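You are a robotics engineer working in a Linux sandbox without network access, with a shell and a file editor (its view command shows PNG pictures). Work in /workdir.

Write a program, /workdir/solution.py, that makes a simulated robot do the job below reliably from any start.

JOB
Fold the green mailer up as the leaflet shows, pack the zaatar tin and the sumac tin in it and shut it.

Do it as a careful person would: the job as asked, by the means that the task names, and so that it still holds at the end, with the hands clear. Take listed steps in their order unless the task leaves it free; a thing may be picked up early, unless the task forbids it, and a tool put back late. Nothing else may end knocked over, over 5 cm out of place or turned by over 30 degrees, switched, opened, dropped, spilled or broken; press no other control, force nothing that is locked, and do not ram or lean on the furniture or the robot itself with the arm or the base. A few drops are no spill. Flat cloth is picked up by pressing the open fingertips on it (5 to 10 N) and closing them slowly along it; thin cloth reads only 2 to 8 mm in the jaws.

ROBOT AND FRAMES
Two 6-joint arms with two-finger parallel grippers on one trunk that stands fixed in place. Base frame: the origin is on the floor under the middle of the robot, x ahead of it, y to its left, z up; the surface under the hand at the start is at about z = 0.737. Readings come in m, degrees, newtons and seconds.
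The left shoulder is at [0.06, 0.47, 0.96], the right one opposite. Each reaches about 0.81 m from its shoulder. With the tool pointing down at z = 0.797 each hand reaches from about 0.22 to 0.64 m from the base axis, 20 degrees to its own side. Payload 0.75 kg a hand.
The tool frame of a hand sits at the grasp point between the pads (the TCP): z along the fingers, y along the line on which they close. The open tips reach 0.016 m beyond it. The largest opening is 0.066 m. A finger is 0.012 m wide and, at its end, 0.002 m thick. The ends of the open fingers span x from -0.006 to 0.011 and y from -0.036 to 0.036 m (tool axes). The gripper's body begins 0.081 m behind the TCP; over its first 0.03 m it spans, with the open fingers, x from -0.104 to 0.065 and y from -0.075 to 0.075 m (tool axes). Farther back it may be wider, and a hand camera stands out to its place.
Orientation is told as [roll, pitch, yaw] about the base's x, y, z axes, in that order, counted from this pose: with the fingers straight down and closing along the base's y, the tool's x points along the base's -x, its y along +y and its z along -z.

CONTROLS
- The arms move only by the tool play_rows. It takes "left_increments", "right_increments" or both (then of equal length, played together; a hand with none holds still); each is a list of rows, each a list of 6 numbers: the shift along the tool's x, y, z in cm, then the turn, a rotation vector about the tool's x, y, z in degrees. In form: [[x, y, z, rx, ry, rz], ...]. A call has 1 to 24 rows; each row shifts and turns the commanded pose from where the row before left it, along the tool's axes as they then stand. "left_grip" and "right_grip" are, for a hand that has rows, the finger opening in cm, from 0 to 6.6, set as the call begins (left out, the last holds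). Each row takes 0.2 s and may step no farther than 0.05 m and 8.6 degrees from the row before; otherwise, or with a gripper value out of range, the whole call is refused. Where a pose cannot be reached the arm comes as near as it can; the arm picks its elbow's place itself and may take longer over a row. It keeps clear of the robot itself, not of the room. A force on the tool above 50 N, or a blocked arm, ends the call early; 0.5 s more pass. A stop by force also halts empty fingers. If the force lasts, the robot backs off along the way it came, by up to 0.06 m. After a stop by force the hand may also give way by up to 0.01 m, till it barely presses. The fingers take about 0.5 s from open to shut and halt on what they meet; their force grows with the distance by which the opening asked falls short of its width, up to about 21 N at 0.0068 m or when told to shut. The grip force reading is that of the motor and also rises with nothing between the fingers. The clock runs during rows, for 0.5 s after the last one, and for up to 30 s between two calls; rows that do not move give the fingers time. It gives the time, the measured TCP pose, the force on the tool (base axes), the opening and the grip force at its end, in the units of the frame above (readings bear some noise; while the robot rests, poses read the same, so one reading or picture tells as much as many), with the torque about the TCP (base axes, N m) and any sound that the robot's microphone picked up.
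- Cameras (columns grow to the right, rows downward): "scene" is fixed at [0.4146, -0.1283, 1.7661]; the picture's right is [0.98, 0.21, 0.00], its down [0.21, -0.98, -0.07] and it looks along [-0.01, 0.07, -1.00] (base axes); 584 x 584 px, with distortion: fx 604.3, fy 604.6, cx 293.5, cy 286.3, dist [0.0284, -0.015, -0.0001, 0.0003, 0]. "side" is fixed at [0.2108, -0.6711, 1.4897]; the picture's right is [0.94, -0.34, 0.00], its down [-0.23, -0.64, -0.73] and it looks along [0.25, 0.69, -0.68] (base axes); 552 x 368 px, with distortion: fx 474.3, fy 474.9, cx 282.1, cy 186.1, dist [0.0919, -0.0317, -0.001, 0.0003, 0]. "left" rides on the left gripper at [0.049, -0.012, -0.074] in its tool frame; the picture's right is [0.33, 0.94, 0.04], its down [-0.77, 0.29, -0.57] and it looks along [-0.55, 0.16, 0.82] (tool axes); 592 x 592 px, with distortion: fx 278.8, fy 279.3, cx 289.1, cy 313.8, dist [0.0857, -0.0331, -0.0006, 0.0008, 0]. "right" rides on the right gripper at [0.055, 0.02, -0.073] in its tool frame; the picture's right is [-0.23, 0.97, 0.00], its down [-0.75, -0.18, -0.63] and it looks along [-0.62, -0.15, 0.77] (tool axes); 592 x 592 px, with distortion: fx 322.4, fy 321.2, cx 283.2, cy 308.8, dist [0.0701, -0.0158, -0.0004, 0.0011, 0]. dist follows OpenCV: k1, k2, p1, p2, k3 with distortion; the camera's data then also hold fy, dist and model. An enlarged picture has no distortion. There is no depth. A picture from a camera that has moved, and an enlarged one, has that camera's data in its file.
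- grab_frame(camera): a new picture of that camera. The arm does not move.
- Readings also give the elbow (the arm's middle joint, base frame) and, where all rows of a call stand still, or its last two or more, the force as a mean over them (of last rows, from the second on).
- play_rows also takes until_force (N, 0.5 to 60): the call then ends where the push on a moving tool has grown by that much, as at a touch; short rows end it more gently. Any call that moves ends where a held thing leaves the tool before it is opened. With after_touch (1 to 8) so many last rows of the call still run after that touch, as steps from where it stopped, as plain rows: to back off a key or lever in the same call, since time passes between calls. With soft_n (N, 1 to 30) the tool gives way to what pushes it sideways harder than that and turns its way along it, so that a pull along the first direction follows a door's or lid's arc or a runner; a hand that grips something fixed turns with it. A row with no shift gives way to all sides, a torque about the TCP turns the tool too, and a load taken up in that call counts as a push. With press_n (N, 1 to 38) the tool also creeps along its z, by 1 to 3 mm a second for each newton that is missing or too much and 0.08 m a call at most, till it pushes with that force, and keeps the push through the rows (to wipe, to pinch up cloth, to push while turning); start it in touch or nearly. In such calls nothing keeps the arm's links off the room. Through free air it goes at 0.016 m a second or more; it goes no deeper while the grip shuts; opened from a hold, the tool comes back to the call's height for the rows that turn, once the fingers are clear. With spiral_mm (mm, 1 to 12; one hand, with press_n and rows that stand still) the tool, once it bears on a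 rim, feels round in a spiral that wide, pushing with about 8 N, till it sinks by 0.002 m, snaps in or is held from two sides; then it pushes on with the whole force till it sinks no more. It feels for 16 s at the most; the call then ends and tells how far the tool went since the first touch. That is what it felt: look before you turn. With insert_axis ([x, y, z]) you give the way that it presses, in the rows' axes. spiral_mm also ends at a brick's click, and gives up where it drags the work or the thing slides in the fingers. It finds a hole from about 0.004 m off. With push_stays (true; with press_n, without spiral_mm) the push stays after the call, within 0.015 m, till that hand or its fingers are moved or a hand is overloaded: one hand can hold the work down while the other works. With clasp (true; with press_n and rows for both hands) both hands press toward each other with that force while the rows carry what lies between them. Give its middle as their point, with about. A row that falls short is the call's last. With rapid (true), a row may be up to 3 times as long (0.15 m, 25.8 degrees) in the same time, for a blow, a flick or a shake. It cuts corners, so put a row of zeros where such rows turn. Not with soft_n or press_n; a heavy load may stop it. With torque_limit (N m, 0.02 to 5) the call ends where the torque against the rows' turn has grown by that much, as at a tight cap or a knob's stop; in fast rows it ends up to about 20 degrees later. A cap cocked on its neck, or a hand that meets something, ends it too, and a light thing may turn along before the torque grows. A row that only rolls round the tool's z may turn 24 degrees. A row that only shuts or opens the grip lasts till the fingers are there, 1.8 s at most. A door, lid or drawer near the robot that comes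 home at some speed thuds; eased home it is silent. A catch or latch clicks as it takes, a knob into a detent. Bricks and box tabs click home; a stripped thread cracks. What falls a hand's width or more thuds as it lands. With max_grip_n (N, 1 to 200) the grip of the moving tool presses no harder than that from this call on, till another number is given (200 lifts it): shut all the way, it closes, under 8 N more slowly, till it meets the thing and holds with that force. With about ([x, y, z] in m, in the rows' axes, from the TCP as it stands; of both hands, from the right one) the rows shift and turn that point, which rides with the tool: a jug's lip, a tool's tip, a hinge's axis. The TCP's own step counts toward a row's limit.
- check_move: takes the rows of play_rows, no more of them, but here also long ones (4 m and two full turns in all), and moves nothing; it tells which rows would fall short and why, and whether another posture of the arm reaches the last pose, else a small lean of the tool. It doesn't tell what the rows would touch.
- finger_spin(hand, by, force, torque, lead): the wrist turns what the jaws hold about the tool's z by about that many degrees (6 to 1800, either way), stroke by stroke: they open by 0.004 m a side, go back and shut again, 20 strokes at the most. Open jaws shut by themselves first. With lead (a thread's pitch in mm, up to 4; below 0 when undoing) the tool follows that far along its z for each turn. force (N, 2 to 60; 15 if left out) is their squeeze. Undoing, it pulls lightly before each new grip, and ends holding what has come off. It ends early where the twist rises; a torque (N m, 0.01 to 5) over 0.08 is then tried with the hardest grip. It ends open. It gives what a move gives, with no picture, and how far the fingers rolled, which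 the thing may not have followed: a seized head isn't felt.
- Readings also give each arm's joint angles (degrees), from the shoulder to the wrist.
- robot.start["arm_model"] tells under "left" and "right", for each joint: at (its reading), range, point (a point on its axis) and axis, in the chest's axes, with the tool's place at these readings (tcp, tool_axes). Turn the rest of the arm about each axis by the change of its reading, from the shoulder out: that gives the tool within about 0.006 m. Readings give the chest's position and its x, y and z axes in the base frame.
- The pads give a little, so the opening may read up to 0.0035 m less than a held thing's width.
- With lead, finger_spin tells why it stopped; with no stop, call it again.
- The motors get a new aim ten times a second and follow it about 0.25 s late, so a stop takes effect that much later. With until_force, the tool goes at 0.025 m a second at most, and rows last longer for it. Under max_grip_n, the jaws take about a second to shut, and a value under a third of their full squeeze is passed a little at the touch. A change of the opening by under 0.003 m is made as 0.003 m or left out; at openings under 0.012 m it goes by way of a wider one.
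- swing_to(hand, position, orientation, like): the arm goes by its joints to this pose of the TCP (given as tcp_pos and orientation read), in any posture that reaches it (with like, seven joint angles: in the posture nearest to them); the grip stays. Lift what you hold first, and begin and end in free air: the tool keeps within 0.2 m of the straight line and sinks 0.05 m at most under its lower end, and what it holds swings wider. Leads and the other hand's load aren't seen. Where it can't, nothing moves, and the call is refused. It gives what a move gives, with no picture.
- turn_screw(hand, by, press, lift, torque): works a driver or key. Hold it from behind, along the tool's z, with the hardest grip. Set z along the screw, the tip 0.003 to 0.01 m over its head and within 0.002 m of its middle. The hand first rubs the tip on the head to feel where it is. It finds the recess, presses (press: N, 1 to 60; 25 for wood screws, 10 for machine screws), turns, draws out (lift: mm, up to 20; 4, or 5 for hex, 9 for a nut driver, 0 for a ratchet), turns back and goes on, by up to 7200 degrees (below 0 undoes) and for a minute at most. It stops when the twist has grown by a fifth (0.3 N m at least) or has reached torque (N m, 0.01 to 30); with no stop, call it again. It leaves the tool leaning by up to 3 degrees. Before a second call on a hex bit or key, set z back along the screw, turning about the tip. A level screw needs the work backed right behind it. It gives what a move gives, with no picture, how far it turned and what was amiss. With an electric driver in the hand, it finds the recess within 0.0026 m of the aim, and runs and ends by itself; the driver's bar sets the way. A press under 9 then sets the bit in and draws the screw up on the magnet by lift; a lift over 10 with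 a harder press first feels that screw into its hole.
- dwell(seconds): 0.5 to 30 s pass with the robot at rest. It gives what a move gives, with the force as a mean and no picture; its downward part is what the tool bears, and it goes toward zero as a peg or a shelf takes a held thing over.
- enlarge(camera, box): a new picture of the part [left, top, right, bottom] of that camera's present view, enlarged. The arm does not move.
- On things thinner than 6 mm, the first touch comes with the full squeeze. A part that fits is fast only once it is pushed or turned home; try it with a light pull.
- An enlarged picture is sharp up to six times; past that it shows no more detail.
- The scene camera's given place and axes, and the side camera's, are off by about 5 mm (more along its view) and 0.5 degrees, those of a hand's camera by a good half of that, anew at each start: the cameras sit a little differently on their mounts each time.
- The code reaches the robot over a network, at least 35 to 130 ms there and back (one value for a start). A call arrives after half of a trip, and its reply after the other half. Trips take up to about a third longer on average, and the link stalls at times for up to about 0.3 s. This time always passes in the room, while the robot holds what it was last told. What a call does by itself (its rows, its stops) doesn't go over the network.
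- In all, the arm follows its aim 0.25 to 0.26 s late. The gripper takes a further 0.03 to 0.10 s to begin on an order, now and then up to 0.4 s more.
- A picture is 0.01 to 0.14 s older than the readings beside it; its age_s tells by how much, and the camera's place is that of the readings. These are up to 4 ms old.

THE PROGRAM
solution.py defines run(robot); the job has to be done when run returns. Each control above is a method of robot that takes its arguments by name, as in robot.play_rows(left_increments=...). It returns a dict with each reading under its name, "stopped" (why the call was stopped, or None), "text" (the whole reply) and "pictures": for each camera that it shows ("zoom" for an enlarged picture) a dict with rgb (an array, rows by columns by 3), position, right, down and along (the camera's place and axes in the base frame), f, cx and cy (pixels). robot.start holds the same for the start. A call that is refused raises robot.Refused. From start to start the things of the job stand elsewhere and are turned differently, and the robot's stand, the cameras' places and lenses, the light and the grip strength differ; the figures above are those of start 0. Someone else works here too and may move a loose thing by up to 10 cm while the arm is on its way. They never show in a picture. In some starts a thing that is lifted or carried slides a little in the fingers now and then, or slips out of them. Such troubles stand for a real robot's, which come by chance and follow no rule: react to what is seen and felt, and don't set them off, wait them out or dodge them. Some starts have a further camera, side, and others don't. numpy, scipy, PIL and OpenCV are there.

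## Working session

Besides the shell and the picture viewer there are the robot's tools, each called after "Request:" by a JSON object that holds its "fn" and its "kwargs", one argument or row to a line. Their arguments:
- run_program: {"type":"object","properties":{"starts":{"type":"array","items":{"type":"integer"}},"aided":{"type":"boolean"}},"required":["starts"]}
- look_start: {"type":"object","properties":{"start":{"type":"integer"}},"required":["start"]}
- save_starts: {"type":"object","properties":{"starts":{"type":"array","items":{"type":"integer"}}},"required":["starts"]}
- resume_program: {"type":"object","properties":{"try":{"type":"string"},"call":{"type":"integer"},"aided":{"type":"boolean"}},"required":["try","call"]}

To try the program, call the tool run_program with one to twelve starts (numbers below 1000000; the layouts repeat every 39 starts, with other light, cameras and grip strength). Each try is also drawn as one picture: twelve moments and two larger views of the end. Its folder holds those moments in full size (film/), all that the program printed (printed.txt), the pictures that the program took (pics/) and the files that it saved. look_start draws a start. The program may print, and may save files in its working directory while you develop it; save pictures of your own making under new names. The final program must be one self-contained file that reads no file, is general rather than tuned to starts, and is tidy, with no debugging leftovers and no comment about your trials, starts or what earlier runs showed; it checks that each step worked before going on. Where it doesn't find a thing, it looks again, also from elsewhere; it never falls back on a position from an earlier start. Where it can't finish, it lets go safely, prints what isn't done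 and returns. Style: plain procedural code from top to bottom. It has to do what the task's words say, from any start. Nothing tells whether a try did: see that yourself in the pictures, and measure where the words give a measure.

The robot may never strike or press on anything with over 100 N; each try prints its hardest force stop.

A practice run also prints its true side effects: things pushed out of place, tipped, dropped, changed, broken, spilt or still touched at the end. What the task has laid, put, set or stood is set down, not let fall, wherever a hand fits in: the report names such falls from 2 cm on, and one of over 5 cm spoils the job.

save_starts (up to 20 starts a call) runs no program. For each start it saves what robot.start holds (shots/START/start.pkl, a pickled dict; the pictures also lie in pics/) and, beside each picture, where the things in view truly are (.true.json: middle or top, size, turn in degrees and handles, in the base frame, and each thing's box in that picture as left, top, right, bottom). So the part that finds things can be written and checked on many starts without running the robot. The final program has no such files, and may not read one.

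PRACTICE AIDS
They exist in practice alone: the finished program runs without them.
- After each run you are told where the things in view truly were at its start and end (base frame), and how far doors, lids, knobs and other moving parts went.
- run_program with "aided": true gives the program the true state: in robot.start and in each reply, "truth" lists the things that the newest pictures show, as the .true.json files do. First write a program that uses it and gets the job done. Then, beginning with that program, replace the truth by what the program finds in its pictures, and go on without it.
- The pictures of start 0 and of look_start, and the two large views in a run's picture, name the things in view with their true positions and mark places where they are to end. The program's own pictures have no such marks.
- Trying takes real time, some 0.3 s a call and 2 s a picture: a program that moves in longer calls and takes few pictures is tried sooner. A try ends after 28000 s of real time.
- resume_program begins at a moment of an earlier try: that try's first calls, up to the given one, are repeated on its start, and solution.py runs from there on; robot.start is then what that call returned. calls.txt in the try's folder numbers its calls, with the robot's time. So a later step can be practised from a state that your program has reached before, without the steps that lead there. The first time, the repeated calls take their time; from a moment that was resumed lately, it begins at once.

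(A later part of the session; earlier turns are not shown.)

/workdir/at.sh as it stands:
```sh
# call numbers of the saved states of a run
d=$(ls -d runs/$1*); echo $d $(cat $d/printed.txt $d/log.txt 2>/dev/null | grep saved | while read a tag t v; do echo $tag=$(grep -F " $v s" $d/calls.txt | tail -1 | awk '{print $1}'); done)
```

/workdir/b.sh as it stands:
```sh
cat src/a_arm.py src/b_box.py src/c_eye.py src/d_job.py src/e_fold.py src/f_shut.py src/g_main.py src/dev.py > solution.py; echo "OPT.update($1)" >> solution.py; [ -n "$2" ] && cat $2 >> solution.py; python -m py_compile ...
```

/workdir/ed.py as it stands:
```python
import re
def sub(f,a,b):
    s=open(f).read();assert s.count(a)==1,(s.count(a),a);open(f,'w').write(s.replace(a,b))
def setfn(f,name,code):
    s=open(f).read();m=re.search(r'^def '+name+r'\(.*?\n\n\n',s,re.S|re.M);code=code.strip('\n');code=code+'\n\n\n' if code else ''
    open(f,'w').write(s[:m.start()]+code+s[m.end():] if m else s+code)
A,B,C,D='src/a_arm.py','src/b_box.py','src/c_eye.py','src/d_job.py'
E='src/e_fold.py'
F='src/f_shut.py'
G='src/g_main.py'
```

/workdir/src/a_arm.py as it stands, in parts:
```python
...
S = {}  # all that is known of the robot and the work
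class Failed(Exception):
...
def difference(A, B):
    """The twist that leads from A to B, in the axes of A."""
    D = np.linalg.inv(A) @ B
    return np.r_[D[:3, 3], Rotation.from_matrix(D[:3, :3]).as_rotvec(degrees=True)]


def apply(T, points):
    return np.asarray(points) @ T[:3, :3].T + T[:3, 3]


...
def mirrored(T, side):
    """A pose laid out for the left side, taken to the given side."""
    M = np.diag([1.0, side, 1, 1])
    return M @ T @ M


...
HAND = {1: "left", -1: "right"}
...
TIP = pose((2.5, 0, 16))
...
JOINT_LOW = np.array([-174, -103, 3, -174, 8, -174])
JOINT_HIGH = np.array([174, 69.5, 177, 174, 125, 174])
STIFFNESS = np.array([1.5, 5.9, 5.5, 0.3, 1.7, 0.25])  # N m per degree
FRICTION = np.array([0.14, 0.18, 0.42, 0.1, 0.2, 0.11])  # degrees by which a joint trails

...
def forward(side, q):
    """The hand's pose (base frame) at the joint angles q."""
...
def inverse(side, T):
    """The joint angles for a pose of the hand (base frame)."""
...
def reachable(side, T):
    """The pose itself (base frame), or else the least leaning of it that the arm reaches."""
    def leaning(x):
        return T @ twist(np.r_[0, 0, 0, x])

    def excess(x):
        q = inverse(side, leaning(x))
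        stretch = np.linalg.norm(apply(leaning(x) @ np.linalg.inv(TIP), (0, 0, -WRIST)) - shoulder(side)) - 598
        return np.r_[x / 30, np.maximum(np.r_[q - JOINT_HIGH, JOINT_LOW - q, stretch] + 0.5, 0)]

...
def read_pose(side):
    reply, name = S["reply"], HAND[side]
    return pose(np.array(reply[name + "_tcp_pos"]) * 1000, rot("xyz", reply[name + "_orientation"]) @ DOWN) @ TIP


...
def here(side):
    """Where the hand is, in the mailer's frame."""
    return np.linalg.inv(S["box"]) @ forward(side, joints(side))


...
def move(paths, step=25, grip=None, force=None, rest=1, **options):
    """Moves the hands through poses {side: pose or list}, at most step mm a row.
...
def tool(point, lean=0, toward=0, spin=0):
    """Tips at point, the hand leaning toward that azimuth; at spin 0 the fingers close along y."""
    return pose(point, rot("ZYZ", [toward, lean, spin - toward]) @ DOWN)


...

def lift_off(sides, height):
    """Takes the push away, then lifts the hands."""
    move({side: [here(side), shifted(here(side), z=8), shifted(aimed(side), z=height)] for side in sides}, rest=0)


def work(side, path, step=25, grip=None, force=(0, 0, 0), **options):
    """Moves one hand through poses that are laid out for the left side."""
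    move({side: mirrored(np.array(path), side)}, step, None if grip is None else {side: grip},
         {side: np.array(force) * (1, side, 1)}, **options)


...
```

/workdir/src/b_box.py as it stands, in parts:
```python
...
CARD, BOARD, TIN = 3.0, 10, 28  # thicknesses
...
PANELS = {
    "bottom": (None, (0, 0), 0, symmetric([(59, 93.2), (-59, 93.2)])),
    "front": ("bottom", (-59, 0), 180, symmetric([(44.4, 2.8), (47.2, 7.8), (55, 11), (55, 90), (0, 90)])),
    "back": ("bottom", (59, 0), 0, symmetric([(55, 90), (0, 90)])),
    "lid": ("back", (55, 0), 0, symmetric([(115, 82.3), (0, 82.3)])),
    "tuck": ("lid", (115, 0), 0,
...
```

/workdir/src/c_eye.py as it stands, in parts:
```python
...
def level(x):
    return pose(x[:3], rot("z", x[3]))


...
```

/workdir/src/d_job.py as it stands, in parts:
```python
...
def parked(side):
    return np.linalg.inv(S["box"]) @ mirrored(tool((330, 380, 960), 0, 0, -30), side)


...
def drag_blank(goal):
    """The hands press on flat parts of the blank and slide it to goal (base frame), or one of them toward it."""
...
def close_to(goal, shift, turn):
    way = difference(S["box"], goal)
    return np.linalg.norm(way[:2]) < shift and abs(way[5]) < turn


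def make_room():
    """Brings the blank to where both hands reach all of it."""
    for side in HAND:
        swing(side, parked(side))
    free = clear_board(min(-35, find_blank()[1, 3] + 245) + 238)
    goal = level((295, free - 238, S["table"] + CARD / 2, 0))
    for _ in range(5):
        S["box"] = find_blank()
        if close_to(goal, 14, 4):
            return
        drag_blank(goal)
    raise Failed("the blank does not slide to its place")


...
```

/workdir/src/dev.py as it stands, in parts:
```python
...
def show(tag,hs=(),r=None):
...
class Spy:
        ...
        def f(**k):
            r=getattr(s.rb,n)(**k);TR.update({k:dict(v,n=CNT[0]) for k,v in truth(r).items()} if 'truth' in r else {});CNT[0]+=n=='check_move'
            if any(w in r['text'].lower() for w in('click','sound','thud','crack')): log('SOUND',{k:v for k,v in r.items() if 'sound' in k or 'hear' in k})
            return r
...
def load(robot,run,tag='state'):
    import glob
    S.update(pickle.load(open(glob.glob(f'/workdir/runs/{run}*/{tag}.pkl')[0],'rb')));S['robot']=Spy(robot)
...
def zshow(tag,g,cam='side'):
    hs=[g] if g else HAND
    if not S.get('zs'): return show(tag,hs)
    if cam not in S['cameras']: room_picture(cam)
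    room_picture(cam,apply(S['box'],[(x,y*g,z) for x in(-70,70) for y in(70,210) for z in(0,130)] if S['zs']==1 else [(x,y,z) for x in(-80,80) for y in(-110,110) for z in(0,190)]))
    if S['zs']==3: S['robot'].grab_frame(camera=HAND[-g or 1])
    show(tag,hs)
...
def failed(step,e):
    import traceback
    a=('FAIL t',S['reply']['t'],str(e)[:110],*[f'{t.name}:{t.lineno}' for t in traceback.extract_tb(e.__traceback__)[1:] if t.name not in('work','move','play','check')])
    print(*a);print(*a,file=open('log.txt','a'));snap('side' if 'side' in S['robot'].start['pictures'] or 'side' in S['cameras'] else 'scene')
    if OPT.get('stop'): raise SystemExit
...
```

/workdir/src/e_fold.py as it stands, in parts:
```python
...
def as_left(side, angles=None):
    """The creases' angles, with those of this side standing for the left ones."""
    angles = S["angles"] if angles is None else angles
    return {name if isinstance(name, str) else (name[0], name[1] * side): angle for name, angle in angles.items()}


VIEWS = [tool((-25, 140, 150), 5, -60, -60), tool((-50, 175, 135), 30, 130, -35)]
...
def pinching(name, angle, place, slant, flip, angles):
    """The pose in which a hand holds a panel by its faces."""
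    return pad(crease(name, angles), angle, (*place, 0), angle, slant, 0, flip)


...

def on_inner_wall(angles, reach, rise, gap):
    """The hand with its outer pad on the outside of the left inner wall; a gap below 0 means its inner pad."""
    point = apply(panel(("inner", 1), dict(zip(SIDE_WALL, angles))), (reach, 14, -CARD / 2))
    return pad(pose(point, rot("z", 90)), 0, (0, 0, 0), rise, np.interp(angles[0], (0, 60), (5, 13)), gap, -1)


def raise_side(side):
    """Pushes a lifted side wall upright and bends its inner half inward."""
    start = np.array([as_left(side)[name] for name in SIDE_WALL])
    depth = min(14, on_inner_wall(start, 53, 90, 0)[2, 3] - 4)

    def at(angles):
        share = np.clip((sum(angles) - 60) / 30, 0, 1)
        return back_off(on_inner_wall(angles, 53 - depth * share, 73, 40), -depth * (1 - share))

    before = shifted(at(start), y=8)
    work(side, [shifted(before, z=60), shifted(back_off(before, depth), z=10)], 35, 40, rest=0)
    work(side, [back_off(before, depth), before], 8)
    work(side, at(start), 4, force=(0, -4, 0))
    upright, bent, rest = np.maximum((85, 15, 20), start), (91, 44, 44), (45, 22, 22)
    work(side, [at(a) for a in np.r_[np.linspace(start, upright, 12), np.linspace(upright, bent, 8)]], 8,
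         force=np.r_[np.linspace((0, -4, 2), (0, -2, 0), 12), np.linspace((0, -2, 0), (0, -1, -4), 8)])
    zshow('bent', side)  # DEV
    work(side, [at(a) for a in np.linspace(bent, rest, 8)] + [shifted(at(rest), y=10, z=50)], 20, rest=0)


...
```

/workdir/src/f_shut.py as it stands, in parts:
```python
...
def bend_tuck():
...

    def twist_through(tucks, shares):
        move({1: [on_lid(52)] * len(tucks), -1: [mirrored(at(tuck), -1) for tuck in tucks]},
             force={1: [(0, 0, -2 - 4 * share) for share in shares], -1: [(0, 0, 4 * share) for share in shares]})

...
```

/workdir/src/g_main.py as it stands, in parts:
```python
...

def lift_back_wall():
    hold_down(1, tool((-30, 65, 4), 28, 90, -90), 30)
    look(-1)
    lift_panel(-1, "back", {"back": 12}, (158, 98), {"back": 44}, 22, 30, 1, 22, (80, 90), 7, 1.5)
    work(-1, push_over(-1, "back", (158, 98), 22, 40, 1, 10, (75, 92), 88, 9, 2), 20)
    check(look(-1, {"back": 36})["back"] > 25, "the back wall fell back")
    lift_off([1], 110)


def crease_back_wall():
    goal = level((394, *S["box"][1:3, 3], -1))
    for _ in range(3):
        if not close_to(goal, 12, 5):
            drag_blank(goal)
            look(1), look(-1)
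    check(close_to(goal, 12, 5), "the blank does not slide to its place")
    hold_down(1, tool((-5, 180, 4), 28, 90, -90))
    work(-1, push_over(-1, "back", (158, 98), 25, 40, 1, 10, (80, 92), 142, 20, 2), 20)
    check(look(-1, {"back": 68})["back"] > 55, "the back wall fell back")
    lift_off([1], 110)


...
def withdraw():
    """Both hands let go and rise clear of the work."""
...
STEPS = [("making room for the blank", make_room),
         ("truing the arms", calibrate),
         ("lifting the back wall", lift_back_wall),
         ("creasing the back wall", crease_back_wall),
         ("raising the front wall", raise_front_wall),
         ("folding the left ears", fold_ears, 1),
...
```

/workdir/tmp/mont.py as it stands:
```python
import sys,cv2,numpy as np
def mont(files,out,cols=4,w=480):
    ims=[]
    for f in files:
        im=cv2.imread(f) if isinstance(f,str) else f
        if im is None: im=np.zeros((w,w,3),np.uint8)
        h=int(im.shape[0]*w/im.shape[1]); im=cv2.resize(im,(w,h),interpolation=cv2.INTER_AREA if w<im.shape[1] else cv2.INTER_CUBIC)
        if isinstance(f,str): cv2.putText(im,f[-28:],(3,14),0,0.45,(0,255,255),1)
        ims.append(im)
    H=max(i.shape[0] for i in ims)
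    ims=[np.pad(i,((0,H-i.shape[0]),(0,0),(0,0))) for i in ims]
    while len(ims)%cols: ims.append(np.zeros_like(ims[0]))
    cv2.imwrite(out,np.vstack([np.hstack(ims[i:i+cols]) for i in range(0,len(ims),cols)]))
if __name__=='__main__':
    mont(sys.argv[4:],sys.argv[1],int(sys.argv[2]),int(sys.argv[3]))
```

```bash
cd /workdir && for s in 24 33 2 17; do echo == $s; cut -c1-220 runs/074_start$s/log.txt; done; cat src/dry.py src/fake.py
```

```text
== 24
blank [339.  -22.7] 52 0.89
board [237.9 246.8] 68 [221. 114.] 0.75
FAIL t 17.0 left hand would fall short: row 5 (row 5: the arm would meet the robot's body; short by 0.005 m and 1.0 degree make_room:893 clear_board:847 press_and_slide:804 touch_down:272
== 33
blank [ 305.8 -334. ] -10 0.67
board [381.9 -13.4] 74 [212. 108.] 0.84
table [749.1 747.4 746.6 746.5] True
slid Le[-5,-1,0]F[-10,1,23] box[305,-340,747,-10,0]
board [368.7 274.3] 78 [211. 107.] 0.85
blank [ 304.8 -334.3] -10 0.67
slid Re[-5,6,1]F[6,1,0] box[-32,139,-1,5,0]
blank [ 298.2 -185.5] -5 0.72
slid Le[-2,0,1]F[2,-8,5] Re[5,-7,1]F[-6,-17,21] box[-5,67,-1,5,0]
blank [ 300.2 -111.5] 0 0.89
slid Le[-2,-1,0]F[4,-10,3] Re[4,-6,0]F[-2,-14,21] box[-3,10,-1,1,0]
blank [297.3 -95. ] 1 0.9
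saved s1 t 121.6
cal 0.35 20 102 {1: array([ 0.5, -0.5, -0.3, -1.8,  1. , -0.4]), -1: array([-0.6, -0.3,  0.3,  1.2,  0.3, -4.6])} {1: array([-2.7,  2. , -3.5, -0.3, -0.1, -0. ]), -1: array([-1.1,  0.4,  4.6,  0.1, -0. , -0.1])}
saved s2 t 195.8
L1 208
('in', 5, -1, 0) box[0,-1,-2,0,0]
top Re[-2,0,0]F[13,0,0] box[0,-1,-2,-1,0] back=34 lid=14 wingR=8
L2 back=7 247
over Re[-1,1,1]F[7,4,-2] box[0,1,-2,0,0] back=82 lid=10 wingR=4
L3 back=36 243
saved s3 t 246.8
slid Le[2,2,1]F[-13,8,14] Re[2,-2,0]F[-11,-3,14] box[93,1,-2,-1,0] back=35 lid=1 wingR=1
L4 tuck=-10? [-6, 1, 0] 2137
L5 140
over Re[0,-1,0]F[1,0,4] box[-2,0,-2,0,0] back=33 lid=9 outerL=-1 fearL=1 wingR=5
L6 back=67 tuck=-5/0 279
saved s4 t 297.6
L7 102
('in', 7, -3, -3) box[1,0,-2,0,0] back=66 lid=1 outerL=0 bearL=-1 bearR=-1 wingR=2
top Re[2,0,0]F[-3,-10,6]  fearR=42
L8 fearR=19 83
over Re[2,1,1]F[2,-1,-6]  fearR=60
L9 front=21 fearR=35 wingR=-2/1 68
over Re[2,1,-1]F[-9,-3,-1] box[1,1,-2,0,0] front=88 fearR=34
saved s5 t 387.3
L10 wingR=3? 507
swept Le[3,0,0]F[-4,5,4] box[1,-1,-2,-1,0] back=69 bearL=73
L11 back=63 bearL=38 wingL=-3/0 533
swept Le[-3,-2,0]F[-7,12,0] box[1,-2,-2,-1,0] back=55 bearL=164
L12 back=53 bearL=85 wingL=-4/0 [0, -3, -1] 1033
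swept Le[12,5,1]F[7,-6,-3] box[1,0,-2,0,0] fearL=172 bearL=86
L13 back=54 topL=3/-0 fearL=90 wingL=-4/0 685
saved s6 t 449.1
L14 topL=3/-0 [-3, 2, 0] 402
swept Re[3,-4,0]F[6,0,-7] box[1,1,-2,-1,0] back=64 fearL=91 bearR=68
L15 back=61 topL=3/-0 bearR=36 100
swept Re[1,-3,-1]F[-5,-4,2] box[1,1,-2,0,0] back=55 bearR=169
L16 back=54 topL=3/-0 bearR=89 91
swept Re[9,-5,0]F[8,2,-3]  fearR=172 bearR=89
L17 back=54 topL=3/-0 fearR=93 134
saved s7 t 529.1
L18 topL=3/-0 49
('in', 7, -3, 0) box[2,2,-2,0,0] fearR=91
top Re[2,-4,-2]F[-5,-12,7]  topR=17 innerR=35
L19 topL=3/-0 topR=4 innerR=15 106
STOP Le[1,6,-1]F[1,-3,-1] Re[14,12,17]F[0,0,1] box[9,7,-2,5,0] front=89 topR=10 innerR=43 stops so far: 1 stopped in row 13 (right hand): the arm was blocked; the commanded pose is now the measured one
FAIL t 580.1 stopped in row 13 (right hand): the arm was blocked; the commanded pose is now the measured one lift_side_wall:1391 raise_side:1098
== 2
blank [253.1 -81.3] 13 0.82
board [318.5 174.3] -6 [219.  99.] 0.88
slid Le[2,7,0]F[-7,5,25] box[238,-83,740,13,0]
board [319.7 276.2] 2 [220.  96.] 0.9
blank [253.1 -81.4] 13 0.82
slid Le[9,6,0]F[-8,2,10] Re[1,4,0]F[-3,-8,10] box[37,40,-4,-11,0]
blank [294.7 -33.2] 2 0.86
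saved s1 t 63.1
cal 0.3 20 94 {1: array([-0.2,  0. , -0.4,  1.5,  0.4, -0.2]), -1: array([-0.5, -0.2,  0. ,  1.7, -1. , -5. ])} {1: array([-0.4, -1.6, -1.6, -0.6, -0. , -0.1]), -1: array([ 3.8, -2.6, -3.5, -0.1,  0.2,  0. ])}
saved s2 t 138.1
FAIL t 143.9 left hand would fall short: row 2, 3, 4, 5, 6, 7, 8, 9, 10 (row 2: the arm would meet the robot's body; short  lift_back_wall:1326 hold_down:315 touch_down:272
== 17
blank [316.1  10.9] 41 0.84
board [276.4 315.3] 12 [194. 110.] 0.83
blank [316.1  10.9] 41 0.84
slid Le[4,-2,-1]F[-7,8,10] Re[0,-2,1]F[7,5,6] box[-43,-18,-10,-35,0]
blank [307.7 -40.5] 6 0.88
slid Le[0,0,0]F[0,-6,1] Re[-2,-2,-3]F[5,4,2] box[-18,18,-10,-4,0]
blank [299.1 -34.3] 2 0.85
saved s1 t 52.0
cal 0.45 20 139 {1: array([-0.2,  0.1, -0.6, -2.1, -0.9,  3.9]), -1: array([-2.1, -0.7,  0.3,  2.9,  3.4,  5.3])} {1: array([-2. ,  0.6, -1. , -0.1, -0.1,  0.1]), -1: array([ 2.2,  3.3,  4.6, -0. ,  0.2,  0.2])}
saved s2 t 123.1
FAIL t 128.2 left hand would fall short: row 6, 7, 8, 9, 10 (row 6: the arm would meet the robot's body; short by 0.005 m a lift_back_wall:1326 hold_down:315 touch_down:272
# offline tools: exec(open('src/dry.py').read())
import sys,warnings;warnings.simplefilter('ignore');sys.path.insert(0,'tmp')
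for f in 'a_arm b_box c_eye d_job dev'.split(): exec(open(f'src/{f}.py').read())
from scipy.spatial import cKDTree
from mont import mont
def hexa(lo,hi): return np.array([(x,y,z) for z,(x0,x1,y0,y1) in(lo,hi) for x,y in((x0,y0),(x1,y0),(x1,y1),(x0,y1))],float)
def blk(x0,x1,y0,y1,z0,z1): return hexa((z0,(x0,x1,y0,y1)),(z1,(x0,x1,y0,y1)))
FACES=[(0,1,2,3),(4,5,6,7),(0,1,5,4),(1,2,6,5),(2,3,7,6),(3,0,4,7)]
def parts(gap):
    h=gap/2;P={}
    for n,s in(('f+',1),('f-',-1)):
        P['t'+n]=hexa((0,(-6,6,s*h,s*(h+2))),(-20,(-12,12,s*h,s*(h+8))))
        P[n]=hexa((-20,(-12,12,s*h,s*(h+8))),(-58,(-24,22,s*h,s*(h+19))));P['b'+n]=blk(-24,22,s*h,s*(h+19),-58,-86)
    P['rail']=blk(-35,30,-75,75,-86,-112);P['cam']=blk(36,66,-32,32,-76,-104);P['d405']=blk(-107,-62,-25,25,-100,-150);P['wrist']=blk(-32,28,-30,30,-112,-230)
    return P
_c={}
def cloud(gap):
    gap=round(gap)
    if gap not in _c:
        pts=[];lab=[]
        for n,v in parts(gap).items():
            for f in FACES:
                a,b,c,d=v[list(f)];sp=4 if 'f' in n else 9;k=[int(np.linalg.norm(e)/sp)+2 for e in(c-d,d-a)]
                q=[(a*(1-s)+b*s)*(1-t)+(d*(1-s)+c*s)*t for s in np.linspace(0,1,k[0]) for t in np.linspace(0,1,k[1])];pts+=q;lab+=[n]*len(q)
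        _c[gap]=np.array(pts),np.array(lab)
    return _c[gap]
def pdist(name,ang,P):
    Q=apply(np.linalg.inv(panel(name,ang)),P);o=cv2.convexHull(np.array(PANELS[name][3],'f'))[:,0].astype(float);e=np.roll(o,-1,0)-o
    d=Q[:,None,:2]-o;t=np.clip((d*e).sum(2)/(e*e).sum(1),0,1);dd=np.linalg.norm(d-t[...,None]*e,axis=2).min(1)
    cr=e[:,0]*d[...,1]-e[:,1]*d[...,0];ins=(cr>=0).all(1)|(cr<=0).all(1)
    return np.hypot(np.where(ins,0,dd),Q[:,2])-1.5
def clear(H,gaps,ang,lim=12,skip=()):
    """H {side:pose in box frame} -> {(side,part,thing):dist}"""
    R={};PP={}
    for g,T in H.items():
        c,lab=cloud(gaps[g]);P=PP[g]=apply(T,c);Bp=apply(S['box'],P)
        D={n:pdist(n,ang,P) for n in PANELS if n not in skip and corners(n,ang)[:,2].max()>4}
        D['table']=np.where(np.char.startswith(lab,'t'),99,P[:,2]-1.5)
        D['plat']=np.hypot(np.maximum(Bp[:,0]-185,0),np.maximum(Bp[:,2]-835,0))
        if len(PP)==2: D['hand']=cKDTree(PP[-g]).query(P)[0]-10
        for n,d in D.items():
            i=d.argmin()
            if d[i]<lim: R['.LR'[g]+':'+short(n)]=(round(d[i]),str(lab[i]))
    return R
def draw(H,gaps,ang,az=-150,el=25,size=400,k=.9):
    V=rot('ZY',[az,-el]);im=np.full((size,size,3),235,'u1');zb=np.full((size,size),-1e9);Q=[]
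    for n in PANELS: Q.append((corners(n,ang),(90,170,70)))
    for g,T in H.items():
        for v in parts(gaps[g]).values(): Q+=[(apply(T,v)[list(f)],(200,110,90) if g>0 else (90,100,210)) for f in FACES]
    Y,X=np.mgrid[:size,:size]
    for P,c in Q:
        p=(P-(0,0,70))@V;xy=np.c_[p[:,1]*k+size/2,size/2-p[:,2]*k];m=np.zeros((size,size),'u1');q=[xy.round().astype('i')];cv2.fillPoly(m,q,1);cv2.polylines(m,q,1,2)
        a=np.linalg.lstsq(np.c_[xy,np.ones(len(p))],p[:,0],rcond=None)[0];z=np.clip(a[0]*X+a[1]*Y+a[2],p[:,0].min(),p[:,0].max());s=(m>0)&(z>zb)
        zb[s]=z[s];im[s]=np.array(c)*(.6+.4/np.sqrt(1+(a[0]**2+a[1]**2)*k*k));im[s&(m==2)]=20
    return im
def qs(g,T): return inverse(g,S['box']@T).round().astype(int).tolist(),in_reach(g,S['box']@T)
S['box']=level((380,0,742,0))
exec(open('src/dry.py').read())
for f in ('e_fold','f_shut'): exec(open(f'src/{f}.py').read())
import inspect
S.update(aim={},gaps={1:66,-1:66},angles={},skip=(),log=[],lim=8)
for g in HAND: S['aim'][g]=S['box']@parked(g)
here=aimed
def show(*a,**k): pass
def opening(g): return max(S['gaps'][g],3)
def move(paths,step=25,grip=None,force=None,rest=1,**o):
    paths={g:S['box']@np.reshape(p,(-1,4,4)) for g,p in paths.items()};S['gaps'].update(grip or {});W={}
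    for i in range(max(map(len,paths.values()))):
        ways={g:difference(S['aim'][g],paths[g][i]) for g in paths};A=dict(S['aim'])
        n=1+int(max(max(np.linalg.norm(w[:3])/15,np.linalg.norm(w[3:])/10) for w in ways.values()))
        for k in range(1,n+1):
            for g in paths:
                S['aim'][g]=between(g,A[g],paths[g][i],k/n);q=inverse(g,S['aim'][g])
                if not in_reach(g,S['aim'][g]) or q[1]>66 or q[4]<14: W['.LR'[g]+('near' if in_reach(g,S['aim'][g]) else 'REACH')]=(0,q.round().astype(int).tolist(),i)
            for key,v in clear({g:aimed(g) for g in HAND},S['gaps'],S['angles'],30,S['skip']).items():
                if (key[0] in ['.LR'[g] for g in paths] or 'hand' in key) and v[0]<(30 if key[2:] in('hand','plat') else S['lim']) and v[0]<W.get(key,(99,))[0]: W[key]=v+(i,)
    S['log'].append(({g:aimed(g) for g in HAND},dict(S['gaps']),dict(S['angles'])))
    fr=[f for f in inspect.stack()[1:] if f.function not in('work','<module>')]
    if W and str(W)!=S.get('lw'): print(len(S['log'])-1,fr[0].function if fr else '',*[f'{k}={v}'.replace(' ','').replace("'",'') for k,v in W.items()])
    S['lw']=str(W)
def touch_down(poses,n): move(poses);return poses
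def pics(idx,az=-150,el=25,out='tmp/m.png'):
    ims=[draw(*S['log'][i],az,el,320,.75) for i in idx];ims+=[ims[0]*0]*(-len(ims)%4 if len(ims)>4 else 0)
    cv2.imwrite(out,np.vstack([np.hstack(ims[i:i+4]) for i in range(0,len(ims),4)]))
```

```bash
cd /workdir && ls runs/074_start33 runs/074_start33/film; ls runs/074_start33/pics | tail -4; tail -12 runs/074_start33/calls.txt | cut -c1-200; sh at.sh 074_start33
```

```text
runs/074_start33:
calls.txt
film
film.png
log.txt
look01.pkl
look02.pkl
look03.pkl
look04.pkl
look05.pkl
look06.pkl
look07.pkl
look08.pkl
look09.pkl
look10.pkl
look11.pkl
look12.pkl
look13.pkl
look14.pkl
look15.pkl
look16.pkl
look17.pkl
look18.pkl
look19.pkl
pics
printed.txt
s1.pkl
s2.pkl
s3.pkl
s4.pkl
s5.pkl
s6.pkl
s7.pkl
solution.py

runs/074_start33/film:
00_0s.png
01_24s.png
02_52s.png
03_76s.png
04_106s.png
05_128s.png
06_186s.png
07_232s.png
08_324s.png
09_449s.png
10_502s.png
11_580s.png
530_side.json
530_side.png
531_zoom.json
531_zoom.png
477 564.0 s check_move
478 569.4 s play_rows
479 569.5 s check_move
480 573.7 s play_rows
481 573.8 s check_move
482 575.4 s play_rows
483 575.5 s check_move
484 576.8 s play_rows
485 577.0 s check_move
486 580.1 s play_rows
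487 580.2 s grab_frame
488 580.4 s enlarge
runs/074_start33 s1=134 s2=199 s3=244 s4=289 s5=368 s6=399 s7=447
```

View /workdir/runs/074_start33/pics/531_zoom.png

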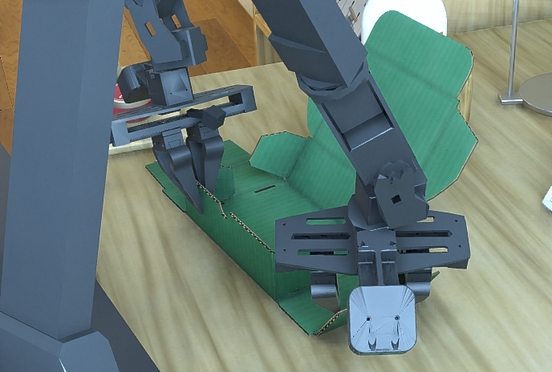

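```bash
cd /workdir && cat >> src/dev.py <<'EOF'
_play=play
def play(commands,grip,**o):
    """S['fine']=(function name, rows): play in pieces and show each"""
    import inspect
    n=S.get('fine')
    if not n or n[0] not in [f.function for f in inspect.stack()]: return _play(commands,grip,**o)
    k=max(map(len,commands.values()))
    if k<n[2]: return _play(commands,grip,**o),show(('p',k,here(n[3])[:3,3].round().astype(int).tolist()),[n[3]])
    for i in range(0,k,n[1]):
        _play({g:c[i:i+n[1]] for g,c in commands.items()},grip,**o)
        zshow((i,here(n[3])[:3,3].round().astype(int).tolist(),(S['command'][n[3]]-read_pose(n[3]))[:3,3].round().astype(int).tolist()),n[3])
EOF
sed -i "s/;snap('side' if 'side' in S\['robot'\].start\['pictures'\] or 'side' in S\['cameras'\] else 'scene')/;S['angles'] and snap('side' if 'side' in S['robot'].start['pictures'] or 'side' in S['cameras'] else 'scene')/" src/dev.py
cat > tmp/p.py <<'EOF'
_run=run
def run(robot):
    try: _run(robot)
    except SystemExit: pass
    S['fine']=None
    withdraw();move({g:parked(g) for g in HAND},45)
    R=[]
    for lean,tow,spin in [(0,0,s) for s in(0,45,90,135,180,-135,-90,-45)]+[(28,90,s) for s in (-90,-135,180,90,0)]+[(20,0,-90),(20,0,0),(15,180,180),(15,180,90),(45,90,-90)]:
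        for z in (745,785):
            P=[S['command'][1],tool((380,120,900),lean,tow,spin/2-15),tool((380,120,z),lean,tow,spin)]+[tool((x,120,z),lean,tow,spin) for x in range(330,175,-7)][:22]
            c=np.array(P)@np.linalg.inv(TIP)
            t=robot.check_move(left_increments=[(difference(A,B)*[.1,.1,.1,1,1,1]).tolist() for A,B in zip(c,c[1:])])['text']
            R.append((lean,tow,spin,z,t))
    pickle.dump(R,open('body.pkl','wb'))
EOF
sh b.sh "run='074_start33',first=7,last=7,talk=1,stop=1,set=dict(fine=('raise_side',3,18,-1),zs=3)" tmp/p.py
```

```text
(no output)
```

Request:
{"fn": "resume_program", "kwargs": {
  "try": "074_start33",
  "call": 447,
  "aided": true
}}

```text
start 33: the program ran to its end; ended at 623 s after 182 calls; force stops 0; side effects: tin board was pushed out of place; picture: runs/075_start33/film.png
truly, at the start (base frame, m): green mailer middle [0.305, -0.34, 0.747], turned -100.0 degrees; zaatar tin middle [0.368, 0.038, 0.771], turned 174.0 degrees; green mailer inside top [0.309, -0.341, 0.748], turned -100.0 degrees; sumac tin middle [0.367, -0.05, 0.771], turned -137.0 degrees; narrow beech board middle [0.377, -0.019, 0.751], turned 164.0 degrees; green mailer left inner wall middle [0.337, -0.161, 0.747], turned to 0.0 degrees (shut 90.0, open 0.0); green mailer left wall top middle [0.332, -0.191, 0.747], turned to 0.0 degrees (shut 90.0, open 0.0); green mailer left front ear middle [0.241, -0.211, 0.747], turned to -0.0 degrees (shut 90.0, open 0.0); green mailer left outer wall middle [0.326, -0.221, 0.747], turned to -0.0 degrees (shut 90.0, open 0.0); green mailer right outer wall middle [0.284, -0.459, 0.747], turned to -0.0 degrees (shut 90.0, open 0.0); green mailer right wall top middle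 [0.278, -0.49, 0.747], turned to 0.0 degrees (shut 90.0, open 0.0); green mailer right back ear middle [0.368, -0.469, 0.747], turned to 0.0 degrees (shut 90.0, open 0.0); green mailer right inner wall middle [0.273, -0.519, 0.747], turned to 0.0 degrees (shut 90.0, open 0.0); green mailer right front ear middle [0.201, -0.439, 0.747], turned to -0.0 degrees (shut 90.0, open 0.0); green mailer left back ear middle [0.409, -0.241, 0.747], turned to 0.0 degrees (shut 90.0, open 0.0); green mailer back wall middle [0.39, -0.355, 0.747], turned to -0.0 degrees (shut 90.0, open 0.0)
truly, at the end (base frame, m): green mailer middle [0.371, -0.079, 0.747], turned -82.0 degrees; zaatar tin middle [0.353, 0.32, 0.771], turned 179.0 degrees; green mailer inside top [0.375, -0.078, 0.748], turned -82.0 degrees; sumac tin middle [0.359, 0.233, 0.771], turned -132.0 degrees; narrow beech board middle [0.366, 0.265, 0.751], turned 169.0 degrees; green mailer right inner wall middle [0.396, -0.256, 0.76], turned to 21.1 degrees (shut 90.0, open 0.0); green mailer right wall top middle [0.392, -0.229, 0.748], turned to 5.1 degrees (shut 90.0, open 0.0); green mailer right front ear middle [0.329, -0.175, 0.784], turned to 90.3 degrees (shut 90.0, open 0.0); green mailer right outer wall middle [0.388, -0.198, 0.747], turned to 0.4 degrees (shut 90.0, open 0.0); green mailer right lid wing middle [0.506, -0.162, 0.842], turned to 1.3 degrees (shut 90.0, open 0.0); green mailer right back ear middle [0.435, -0.161, 0.783], turned to 88.2 degrees (shut 90.0, open 0.0); green mailer front wall middle [0.295, -0.09, 0.768], turned to 51.3 degrees (shut 90.0, open 0.0); green mailer left inner wall middle [0.344, 0.102, 0.748], turned to 0.2 degrees (shut 90.0, open 0.0); green mailer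 lid middle [0.49, -0.061, 0.841], turned to -0.2 degrees (shut 90.0, open 0.0); green mailer left wall top middle [0.349, 0.072, 0.748], turned to 0.1 degrees (shut 90.0, open 0.0); green mailer tuck flap middle [0.535, -0.055, 0.908], turned to 0.0 degrees (shut 90.0, open 0.0)
truly, parts that move: green mailer left inner wall turns from 90 (shut) to 0 (open) degrees: 0 at the start, 0 to 0.6 on the way, 0.2 at the end; green mailer left wall top turns from 90 (shut) to 0 (open) degrees: 0 at the start, -0.2 to 0.2 on the way, 0.1 at the end; green mailer left front ear turns from 90 (shut) to 0 (open) degrees: -0 at the start, -0 to 172 on the way, 90.3 at the end; green mailer left outer wall turns from 90 (shut) to 0 (open) degrees: -0 at the start, -1.1 to 0.9 on the way, 0.7 at the end; green mailer right outer wall turns from 90 (shut) to 0 (open) degrees: -0 at the start, -0 to 3.5 on the way, 0.4 at the end; green mailer right wall top turns from 90 (shut) to 0 (open) degrees: 0 at the start, -0.2 to 17.1 on the way, 5.1 at the end; green mailer right back ear turns from 90 (shut) to 0 (open) degrees: 0 at the start, -1.4 to 169.4 on the way, 88.2 at the end; green mailer right inner wall turns from 90 (shut) to 0 (open) degrees: 0 at the start, 0 to 43.9 on the way, 21.1 at the end
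L18 topL=3/-0 57
('in', 7, -3, 0) box[2,2,-2,0,0] fearR=91
top Re[2,-4,-2]F[-6,-12,8]  topR=17 innerR=34
L19 topL=3/-0 topR=4 innerR=14 112
(0, [-20, -150, 139], [0, 3, 10]) Re[5,-9,-11]F[6,5,-1] box[1,1,-2,-1,0] outerR=1 topR=5 innerR=14
(3, [-19, -158, 127], [1, 4, 11]) Re[6,-16,-23]F[6,4,-1] 
(6, [-18, -166, 115], [2, 5, 11]) Re[7,-25,-35]F[6,4,-1] 
(9, [-16, -173, 103], [2, 4, 11]) Re[9,-31,-47]F[6,4,-2] 
(12, [-15, -179, 92], [2, 3, 10]) Re[10,-38,-58]F[6,3,-2] 
(15, [-12, -187, 81], [2, 4, 9]) Re[13,-46,-69]F[6,3,-2] 
(18, [-11, -194, 69], [0, 2, 3]) Re[14,-53,-81]F[1,0,2] 
(21, [-12, -196, 65], [1, 4, 4]) Re[13,-55,-85]F[-1,0,2] 
(24, [-14, -196, 61], [2, 4, 5]) Re[11,-55,-89]F[-1,0,1] 
(27, [-14, -196, 59], [3, 4, 5]) Re[11,-55,-91]F[-1,0,2] 
(30, [-14, -197, 56], [3, 3, 5]) Re[11,-55,-94]F[-1,0,2] 
(33, [-14, -197, 52], [3, 3, 6]) Re[11,-55,-98]F[0,0,2] 
(36, [-14, -197, 50], [2, 3, 5]) Re[11,-55,-100]F[-2,0,1] 
(39, [-12, -196, 48], [0, 2, 4]) Re[13,-55,-102]F[1,1,2] 
(42, [-12, -196, 46], [0, 2, 4]) Re[13,-54,-104]F[2,1,2] 
(45, [-12, -197, 43], [-1, 4, 3]) Re[13,-56,-107]F[2,0,3] 
(48, [-12, -197, 39], [0, 4, 5]) Re[13,-56,-111]F[-1,0,2] 
(51, [-13, -197, 37], [0, 3, 4]) Re[12,-55,-113]F[1,1,3] 
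(54, [-13, -199, 34], [0, 5, 5]) Re[12,-57,-116]F[2,0,2] 
(57, [-12, -198, 31], [-1, 4, 4]) Re[13,-57,-119]F[1,-1,1] 
(60, [-13, -198, 28], [0, 4, 5]) Re[12,-56,-122]F[0,-1,2] 
(63, [-14, -196, 26], [0, 3, 5]) Re[11,-55,-124]F[0,1,4] 
('p', 5, [-10, -195, 8]) Re[4,0,-22]F[-3,-2,4] 
('p', 3, [-11, -180, 9]) Re[2,12,-2]F[-3,-1,2] 
(0, [-13, -182, 10], [3, 6, 13]) Re[0,3,-1]F[3,1,-7] box[1,1,-2,0,0]
(3, [-13, -184, 10], [4, 10, 14]) Re[1,0,0]F[0,-2,-5] box[3,3,-2,1,0] outerR=-0 topR=8 innerR=18
(6, [-8, -181, 18], [1, 8, 8]) Re[5,3,7]F[-4,-2,6] box[5,5,-2,2,0] innerR=31
STOP Le[-1,5,-1]F[2,-3,-1] Re[14,13,17]F[0,0,1] box[6,6,-2,5,0] front=89 topR=12 innerR=44 stops so far: 1 stopped in row 3 (right hand): the arm was blocked; the commanded pose is now the measured one
FAIL t 603.2 stopped in row 3 (right hand): the arm was blocked; the commanded pose is now the measured one lift_side_wall:1391 raise_side:1098
```

```bash
cd /workdir && cat > tmp/dryall.py <<'EOF'
import sys,warnings;warnings.simplefilter('ignore')
for f in 'a_arm b_box c_eye d_job e_fold f_shut g_main'.split(): exec(open(f'src/{f}.py').read())
import inspect
np.set_printoptions(suppress=True,precision=0,linewidth=200)
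def show(*a,**k): pass
zshow=log=show
def check(*a): pass
here=aimed
def opening(g): return max(S['gaps'][g],3)
def move(paths,step=25,grip=None,force=None,rest=1,**o):
    S['gaps'].update(grip or {})
    fr=[f.function for f in inspect.stack(0)[1:] if f.function not in('work','<module>','go','pinch','follow','touch_down','lift_off','twist_through','slide')]
    for g,p in paths.items():
        for T in S['box']@np.reshape(p,(-1,4,4)):
            try: R=reachable(g,T);l=np.linalg.norm(difference(T,R)[3:])
            except Failed: l=99
            S['Q'].setdefault((fr[-1],fr[0],'.LR'[g]),[]).append(np.r_[inverse(g,T),l,body_room(T) if 'body_room' in globals() else 99]);S['aim'][g]=T
def touch_down(poses,n): move(poses);return poses
def look(side,expected=None,views=VIEWS[:1]):
    S['angles'].update(as_left(side,expected or {}))
    for v in views: work(side,v,grip=66)
    return as_left(side)
def find_tin(n): return S['tins'][n]
def go(y,x=305):
    S.update(box=level((x,y,743,0)),table=742,angles=dict.fromkeys(list(PANELS)[1:],0),locked=[],packed=[],aim={},gaps={1:66,-1:66},Q={},tins=dict(zaatar=np.array([330,300,780.]),sumac=np.array([420,300,780.])))
    for g in HAND: S['aim'][g]=S['box']@parked(g)
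    for _,f,*a in STEPS[2:15]: f(*a)
    for k,Q in S['Q'].items():
        Q=np.array(Q);w=[]
        if abs(Q[:,5]).max()>160: w.append(('q6',(Q[:,5]%360).min().round(),(Q[:,5]%360).max().round()))
        if abs(Q[:,3]).max()>120: w.append(('q4',Q[:,3].min().round(),Q[:,3].max().round()))
        if Q[:,6].max()>0.5: w.append(('lean',Q[:,6].max().round(),Q[Q[:,6].argmax(),:6].round().tolist()))
        if Q[:,7].min()<20: w.append(('body',Q[:,7].min().round()))
        if w: print(y,*k,str(w).replace('np.float64',''))
for y in map(int,sys.argv[1:]): go(y)
EOF
python tmp/dryall.py -20 -60 -110; python - <<'EOF'
import pickle,re
R=pickle.load(open('/workdir/runs/075_start33/body.pkl','rb'))
print(R[0][-1][:400])
for l,t,s,z,x in R:
    m=re.search(r'\(row (\d+): ([^;]*); short by ([\d.]+)',x)
    print(l,t,s,z,m and (330-7*(int(m[1])-3),m[2][-14:],m[3]),end=' | ' if z==745 else '\n')
EOF
```

```text
-20 lift_side_wall raise_side R [('q6', (191.0), (238.0))]
-20 lift_side_wall raise_side L [('q6', (122.0), (163.0))]
-20 fold_lid bend_tuck R [('q4', (123.0), (141.0))]
-60 fold_ears sweep_ear R [('q6', (199.0), (281.0))]
-60 lift_side_wall raise_side R [('q6', (181.0), (233.0)), ('lean', (2.0), [28.0, 23.0, 124.0, 33.0, 23.0, -179.0])]
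-60 fold_lid bend_tuck R [('q4', (123.0), (141.0))]
-110 fold_ears sweep_ear R [('q6', (188.0), (276.0)), ('lean', (1.0), [28.0, 26.0, 122.0, 4.0, 7.0, -127.0])]
-110 lift_side_wall raise_side R [('q6', (168.0), (225.0)), ('lean', (2.0), [20.0, 11.0, 127.0, 26.0, 33.0, -179.0])]
-110 fold_lid bend_tuck R [('q4', (123.0), (141.0))]
left hand would fall short: row 22, 23, 24 (row 22: the arm would meet the robot's body; short by 0.004 m and 0.0 degrees; no clear posture reaches the last pose from here; it does with the tool turned by [-21.0, 22.0, -1.0] degrees about the base axes)
0 0 0 745 (197, "e robot's body", '0.004') | 0 0 0 785 (183, "e robot's body", '0.008')
0 0 45 745 (211, "e robot's body", '0.004') | 0 0 45 785 (197, "e robot's body", '0.006')
0 0 90 745 (204, "e robot's body", '0.006') | 0 0 90 785 (197, "e robot's body", '0.006')
0 0 135 745 (337, ' the shoulder)', '0.01') | 0 0 135 785 (337, ' the shoulder)', '0.008')
0 0 180 745 (337, ' the shoulder)', '0.075') | 0 0 180 785 (337, ' the shoulder)', '0.054')
0 0 -135 745 (211, "e robot's body", '0.007') | 0 0 -135 785 (204, "e robot's body", '0.004')
0 0 -90 745 (204, "e robot's body", '0.006') | 0 0 -90 785 (197, "e robot's body", '0.007')
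0 0 -45 745 (211, "e robot's body", '0.005') | 0 0 -45 785 (197, "e robot's body", '0.008')
28 90 -90 745 (246, "e robot's body", '0.004') | 28 90 -90 785 (204, "e robot's body", '0.004')
28 90 -135 745 (239, "e robot's body", '0.004') | 28 90 -135 785 (204, "e robot's body", '0.008')
28 90 180 745 (211, "e robot's body", '0.003') | 28 90 180 785 (337, ' the shoulder)', '0.007')
28 90 90 745 (246, "e robot's body", '0.004') | 28 90 90 785 (204, "e robot's body", '0.004')
28 90 0 745 (225, "e robot's body", '0.004') | 28 90 0 785 (190, "e robot's body", '0.009')
20 0 -90 745 (183, "e robot's body", '0.005') | 20 0 -90 785 (183, "e robot's body", '0.004')
20 0 0 745 None | 20 0 0 785 None
15 180 180 745 (337, ' the shoulder)', '0.097') | 15 180 180 785 (337, ' the shoulder)', '0.071')
15 180 90 745 (267, "e robot's body", '0.008') | 15 180 90 785 (232, ' the shoulder)', '0.008')
45 90 -90 745 (246, "e robot's body", '0.004') | 45 90 -90 785 (204, "e robot's body", '0.005')
```

```bash
cd /workdir && cat > tmp/e.py <<'EOF'
from ed import *
sub(A,'''FRICTION = np.array''','''HULL = [(x, y * g, z) for x, y, z in ((-35, 75, -86), (30, 75, -86), (66, 32, -76), (-107, 25, -100)) for g in HAND]
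FRICTION = np.array''')
setfn(A,'in_reach','''
def body_room(T):
    """How far the gripper's body keeps off the trunk, allowing for a push that lowers it."""
    return (apply(T, HULL)[:, ::2] - (188, 852)).max(1).min()


def in_reach(side, T):
    q = inverse(side, T)
    return abs(forward(side, q) - T).max() < 0.1 and min(*(q - JOINT_LOW), *(JOINT_HIGH - q), body_room(T)) > 0
''')
sub(A,'''        return np.r_[x / 30, np.maximum(np.r_[q - JOINT_HIGH, JOINT_LOW - q, stretch] + 0.5, 0)]''',
'''        limits = np.r_[q - JOINT_HIGH, JOINT_LOW - q, stretch, -body_room(leaning(x))]
        return np.r_[x / 30, np.maximum(limits + 0.5, 0)]''')
sub(E,'np.interp(angles[0], (0, 60), (5, 13))','np.interp(angles[0], (0, 60), (10, 13))')
sub(G,'''def lift_back_wall():
''','''def slide_blank(x, tolerance):
    """Brings the blank that far ahead, turned so that it lies alike for both arms."""
    goal = level((x, *S["box"][1:3, 3], S["box"][1, 3] / 17))
    for _ in range(3):
        if not close_to(goal, tolerance, 5):
            drag_blank(goal)
            look(1), look(-1)
    check(close_to(goal, tolerance, 5), "the blank does not slide to its place")


def lift_back_wall():
    slide_blank(305, 20)
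''')
sub(G,'''    goal = level((394, *S["box"][1:3, 3], -1))
    for _ in range(3):
        if not close_to(goal, 12, 5):
            drag_blank(goal)
            look(1), look(-1)
    check(close_to(goal, 12, 5), "the blank does not slide to its place")
''','''    slide_blank(394, 12)
''')
sub(D,'goal = level((295, free - 238, S["table"] + CARD / 2, 0))','goal = level((308, free - 238, S["table"] + CARD / 2, (free - 238) / 17))')
EOF
PYTHONPATH=. python tmp/e.py; sed -i 's/level((x,y,743,0))/level((x,y,743,y\/17))/' tmp/dryall.py; python tmp/dryall.py -20 -60 -90 -120
```

```text
-20 lift_back_wall hold_down L [('body', (14.0))]
-20 lift_back_wall lift_back_wall L [('body', (14.0))]
-20 lift_side_wall raise_side R [('q6', (194.0), (238.0))]
-20 fold_lid bend_tuck R [('q4', (123.0), (141.0))]
-60 lift_back_wall hold_down L [('body', (17.0))]
-60 lift_back_wall lift_back_wall L [('body', (17.0))]
-60 raise_front_wall push_over R [('body', (16.0))]
-60 lift_side_wall raise_side R [('q6', (183.0), (238.0)), ('lean', (1.0), [31.0, 21.0, 129.0, 35.0, 14.0, -177.0])]
-60 lock_side_wall iron_top R [('q6', (198.0), (212.0))]
-60 fold_lid bend_tuck R [('q4', (123.0), (141.0))]
-90 lift_back_wall hold_down L [('body', (19.0))]
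-90 lift_back_wall lift_back_wall L [('body', (19.0))]
-90 raise_front_wall push_over R [('body', (13.0))]
-90 fold_ears sweep_ear R [('q6', (196.0), (293.0)), ('lean', (1.0), [32.0, 26.0, 122.0, -27.0, 7.0, -88.0])]
-90 lift_side_wall raise_side R [('q6', (173.0), (237.0)), ('lean', (1.0), [27.0, 16.0, 134.0, 37.0, 14.0, 179.0])]
-90 lock_side_wall iron_top R [('q6', (196.0), (210.0))]
-90 fold_lid bend_tuck R [('q4', (123.0), (141.0))]
-120 crease_back_wall press_and_slide R [('body', (18.0))]
-120 raise_front_wall push_over R [('body', (10.0))]
-120 fold_ears sweep_ear R [('q6', (190.0), (300.0)), ('lean', (2.0), [29.0, 23.0, 127.0, -32.0, 5.0, -85.0])]
-120 lift_side_wall raise_side R [('q6', (162.0), (236.0)), ('lean', (1.0), [25.0, 15.0, 136.0, 38.0, 14.0, 178.0])]
-120 lock_side_wall iron_top R [('q6', (194.0), (209.0))]
-120 fold_lid bend_tuck R [('q4', (123.0), (141.0))]
```

```bash
cd /workdir && cat > tmp/e.py <<'EOF'
from ed import *
sub(E,'np.interp(angles[0], (0, 60), (10, 13)), gap, -1)','np.interp(angles[0], (0, 60), (5, 13)), gap, flip)')
sub(E,'def on_inner_wall(angles, reach, rise, gap):','def on_inner_wall(angles, reach, rise, gap, flip=-1):')
sub(E,'''    depth = min(14, on_inner_wall(start, 53, 90, 0)[2, 3] - 4)
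''','''    depth = min(14, on_inner_wall(start, 53, 90, 0)[2, 3] - 4)
    flip = -1 if S["locked"] else 1  # the hand's wide side must keep off an upright lid
''')
sub(E,'53 - depth * share, 73, 40)','53 - depth * share, 73, 40, flip)')
sub(G,'''"""Brings the blank that far ahead, turned so that it lies alike for both arms."""
    goal = level((x, *S["box"][1:3, 3], S["box"][1, 3] / 17))''','''"""Brings the blank that far ahead, square to the robot."""
    goal = level((x, *S["box"][1:3, 3], 0))''')
sub(D,'(free - 238) / 17))','0))')
EOF
PYTHONPATH=. python tmp/e.py; sed -i 's/level((x,y,743,y\/17))/level((x,y,743,0))/' tmp/dryall.py; python tmp/dryall.py -20 -120; cat > tmp/t9.py <<'EOF'
exec(open('src/fake.py').read())
zshow=show
S['box']=level((394,-60,743,0));S['locked']=[]
S['angles']=dict.fromkeys(list(PANELS)[1:],0);S['angles'].update({'front':90,'back':58,('inner',-1):15,('top',-1):4,**{(e+' ear',g):90 for e in('front','back') for g in HAND}})
S['skip']=[(n,-1) for n in('outer','top','inner')];S['lim']=25
S['aim'][1]=S['box']@pinching("front", 90, (25, -51), -21, 1, {});S['gaps'][1]=3
S['aim'][-1]=S['box']@mirrored(VIEWS[0],-1)
raise_side(-1);work(-1,VIEWS[1])
EOF
python tmp/t9.py
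```

```text
-20 lift_back_wall hold_down L [('body', (12.0))]
-20 lift_back_wall lift_back_wall L [('body', (12.0))]
-20 crease_back_wall push_over R [('lean', (3.0), [27.0, 66.0, 11.0, 26.0, 94.0, -47.0])]
-20 fold_ears sweep_ear L [('body', (18.0))]
-20 lift_side_wall raise_side L [('q6', (120.0), (161.0))]
-20 fold_lid bend_tuck R [('q4', (123.0), (141.0))]
-120 lift_back_wall hold_down L [('body', (12.0))]
-120 lift_back_wall lift_back_wall L [('body', (12.0))]
-120 fold_ears sweep_ear L [('body', (18.0))]
-120 fold_ears sweep_ear R [('q6', (185.0), (270.0)), ('lean', (1.0), [34.0, 24.0, 124.0, -15.0, 6.0, -104.0])]
-120 lift_side_wall prise_up R [('q6', (198.0), (220.0))]
-120 fold_lid bend_tuck R [('q4', (123.0), (141.0))]
1 raise_side R:table=(19,f-,1)
2 raise_side R:table=(19,f-,0)
3 raise_side R:table=(19,f-,0) R:hand=(9,rail,19)
4 raise_side R:hand=(9,rail,0)
```

```bash
cd /workdir && cat > tmp/e.py <<'EOF'
from ed import *
sub(G,'''"""Brings the blank that far ahead, square to the robot."""
    goal = level((x, *S["box"][1:3, 3], 0))''','''"""Brings the blank that far ahead; far to the right it is turned a little, which suits the right wrist."""
    goal = level((x, *S["box"][1:3, 3], -2 - S["box"][1, 3] / 17))''')
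EOF
PYTHONPATH=. python tmp/e.py; ls -l --time-style=full-iso runs/074_start*/{s[1-7].pkl,film.png,calls.txt} runs/075*/{film.png,look18.pkl} | awk '{print substr($7,1,8),$9}'; nproc
```

```text
00:00:00 runs/074_start17/calls.txt
00:00:00 runs/074_start17/film.png
10:11:18 runs/074_start17/s1.pkl
10:12:19 runs/074_start17/s2.pkl
00:00:00 runs/074_start2/calls.txt
00:00:00 runs/074_start2/film.png
10:11:22 runs/074_start2/s1.pkl
10:12:23 runs/074_start2/s2.pkl
00:00:00 runs/074_start24/calls.txt
00:00:00 runs/074_start24/film.png
00:00:00 runs/074_start33/calls.txt
00:00:00 runs/074_start33/film.png
10:12:18 runs/074_start33/s1.pkl
10:13:17 runs/074_start33/s2.pkl
10:14:21 runs/074_start33/s3.pkl
10:15:20 runs/074_start33/s4.pkl
10:17:04 runs/074_start33/s5.pkl
10:18:34 runs/074_start33/s6.pkl
10:20:28 runs/074_start33/s7.pkl
00:00:00 runs/075_start33/film.png
10:38:54 runs/075_start33/look18.pkl
2
```

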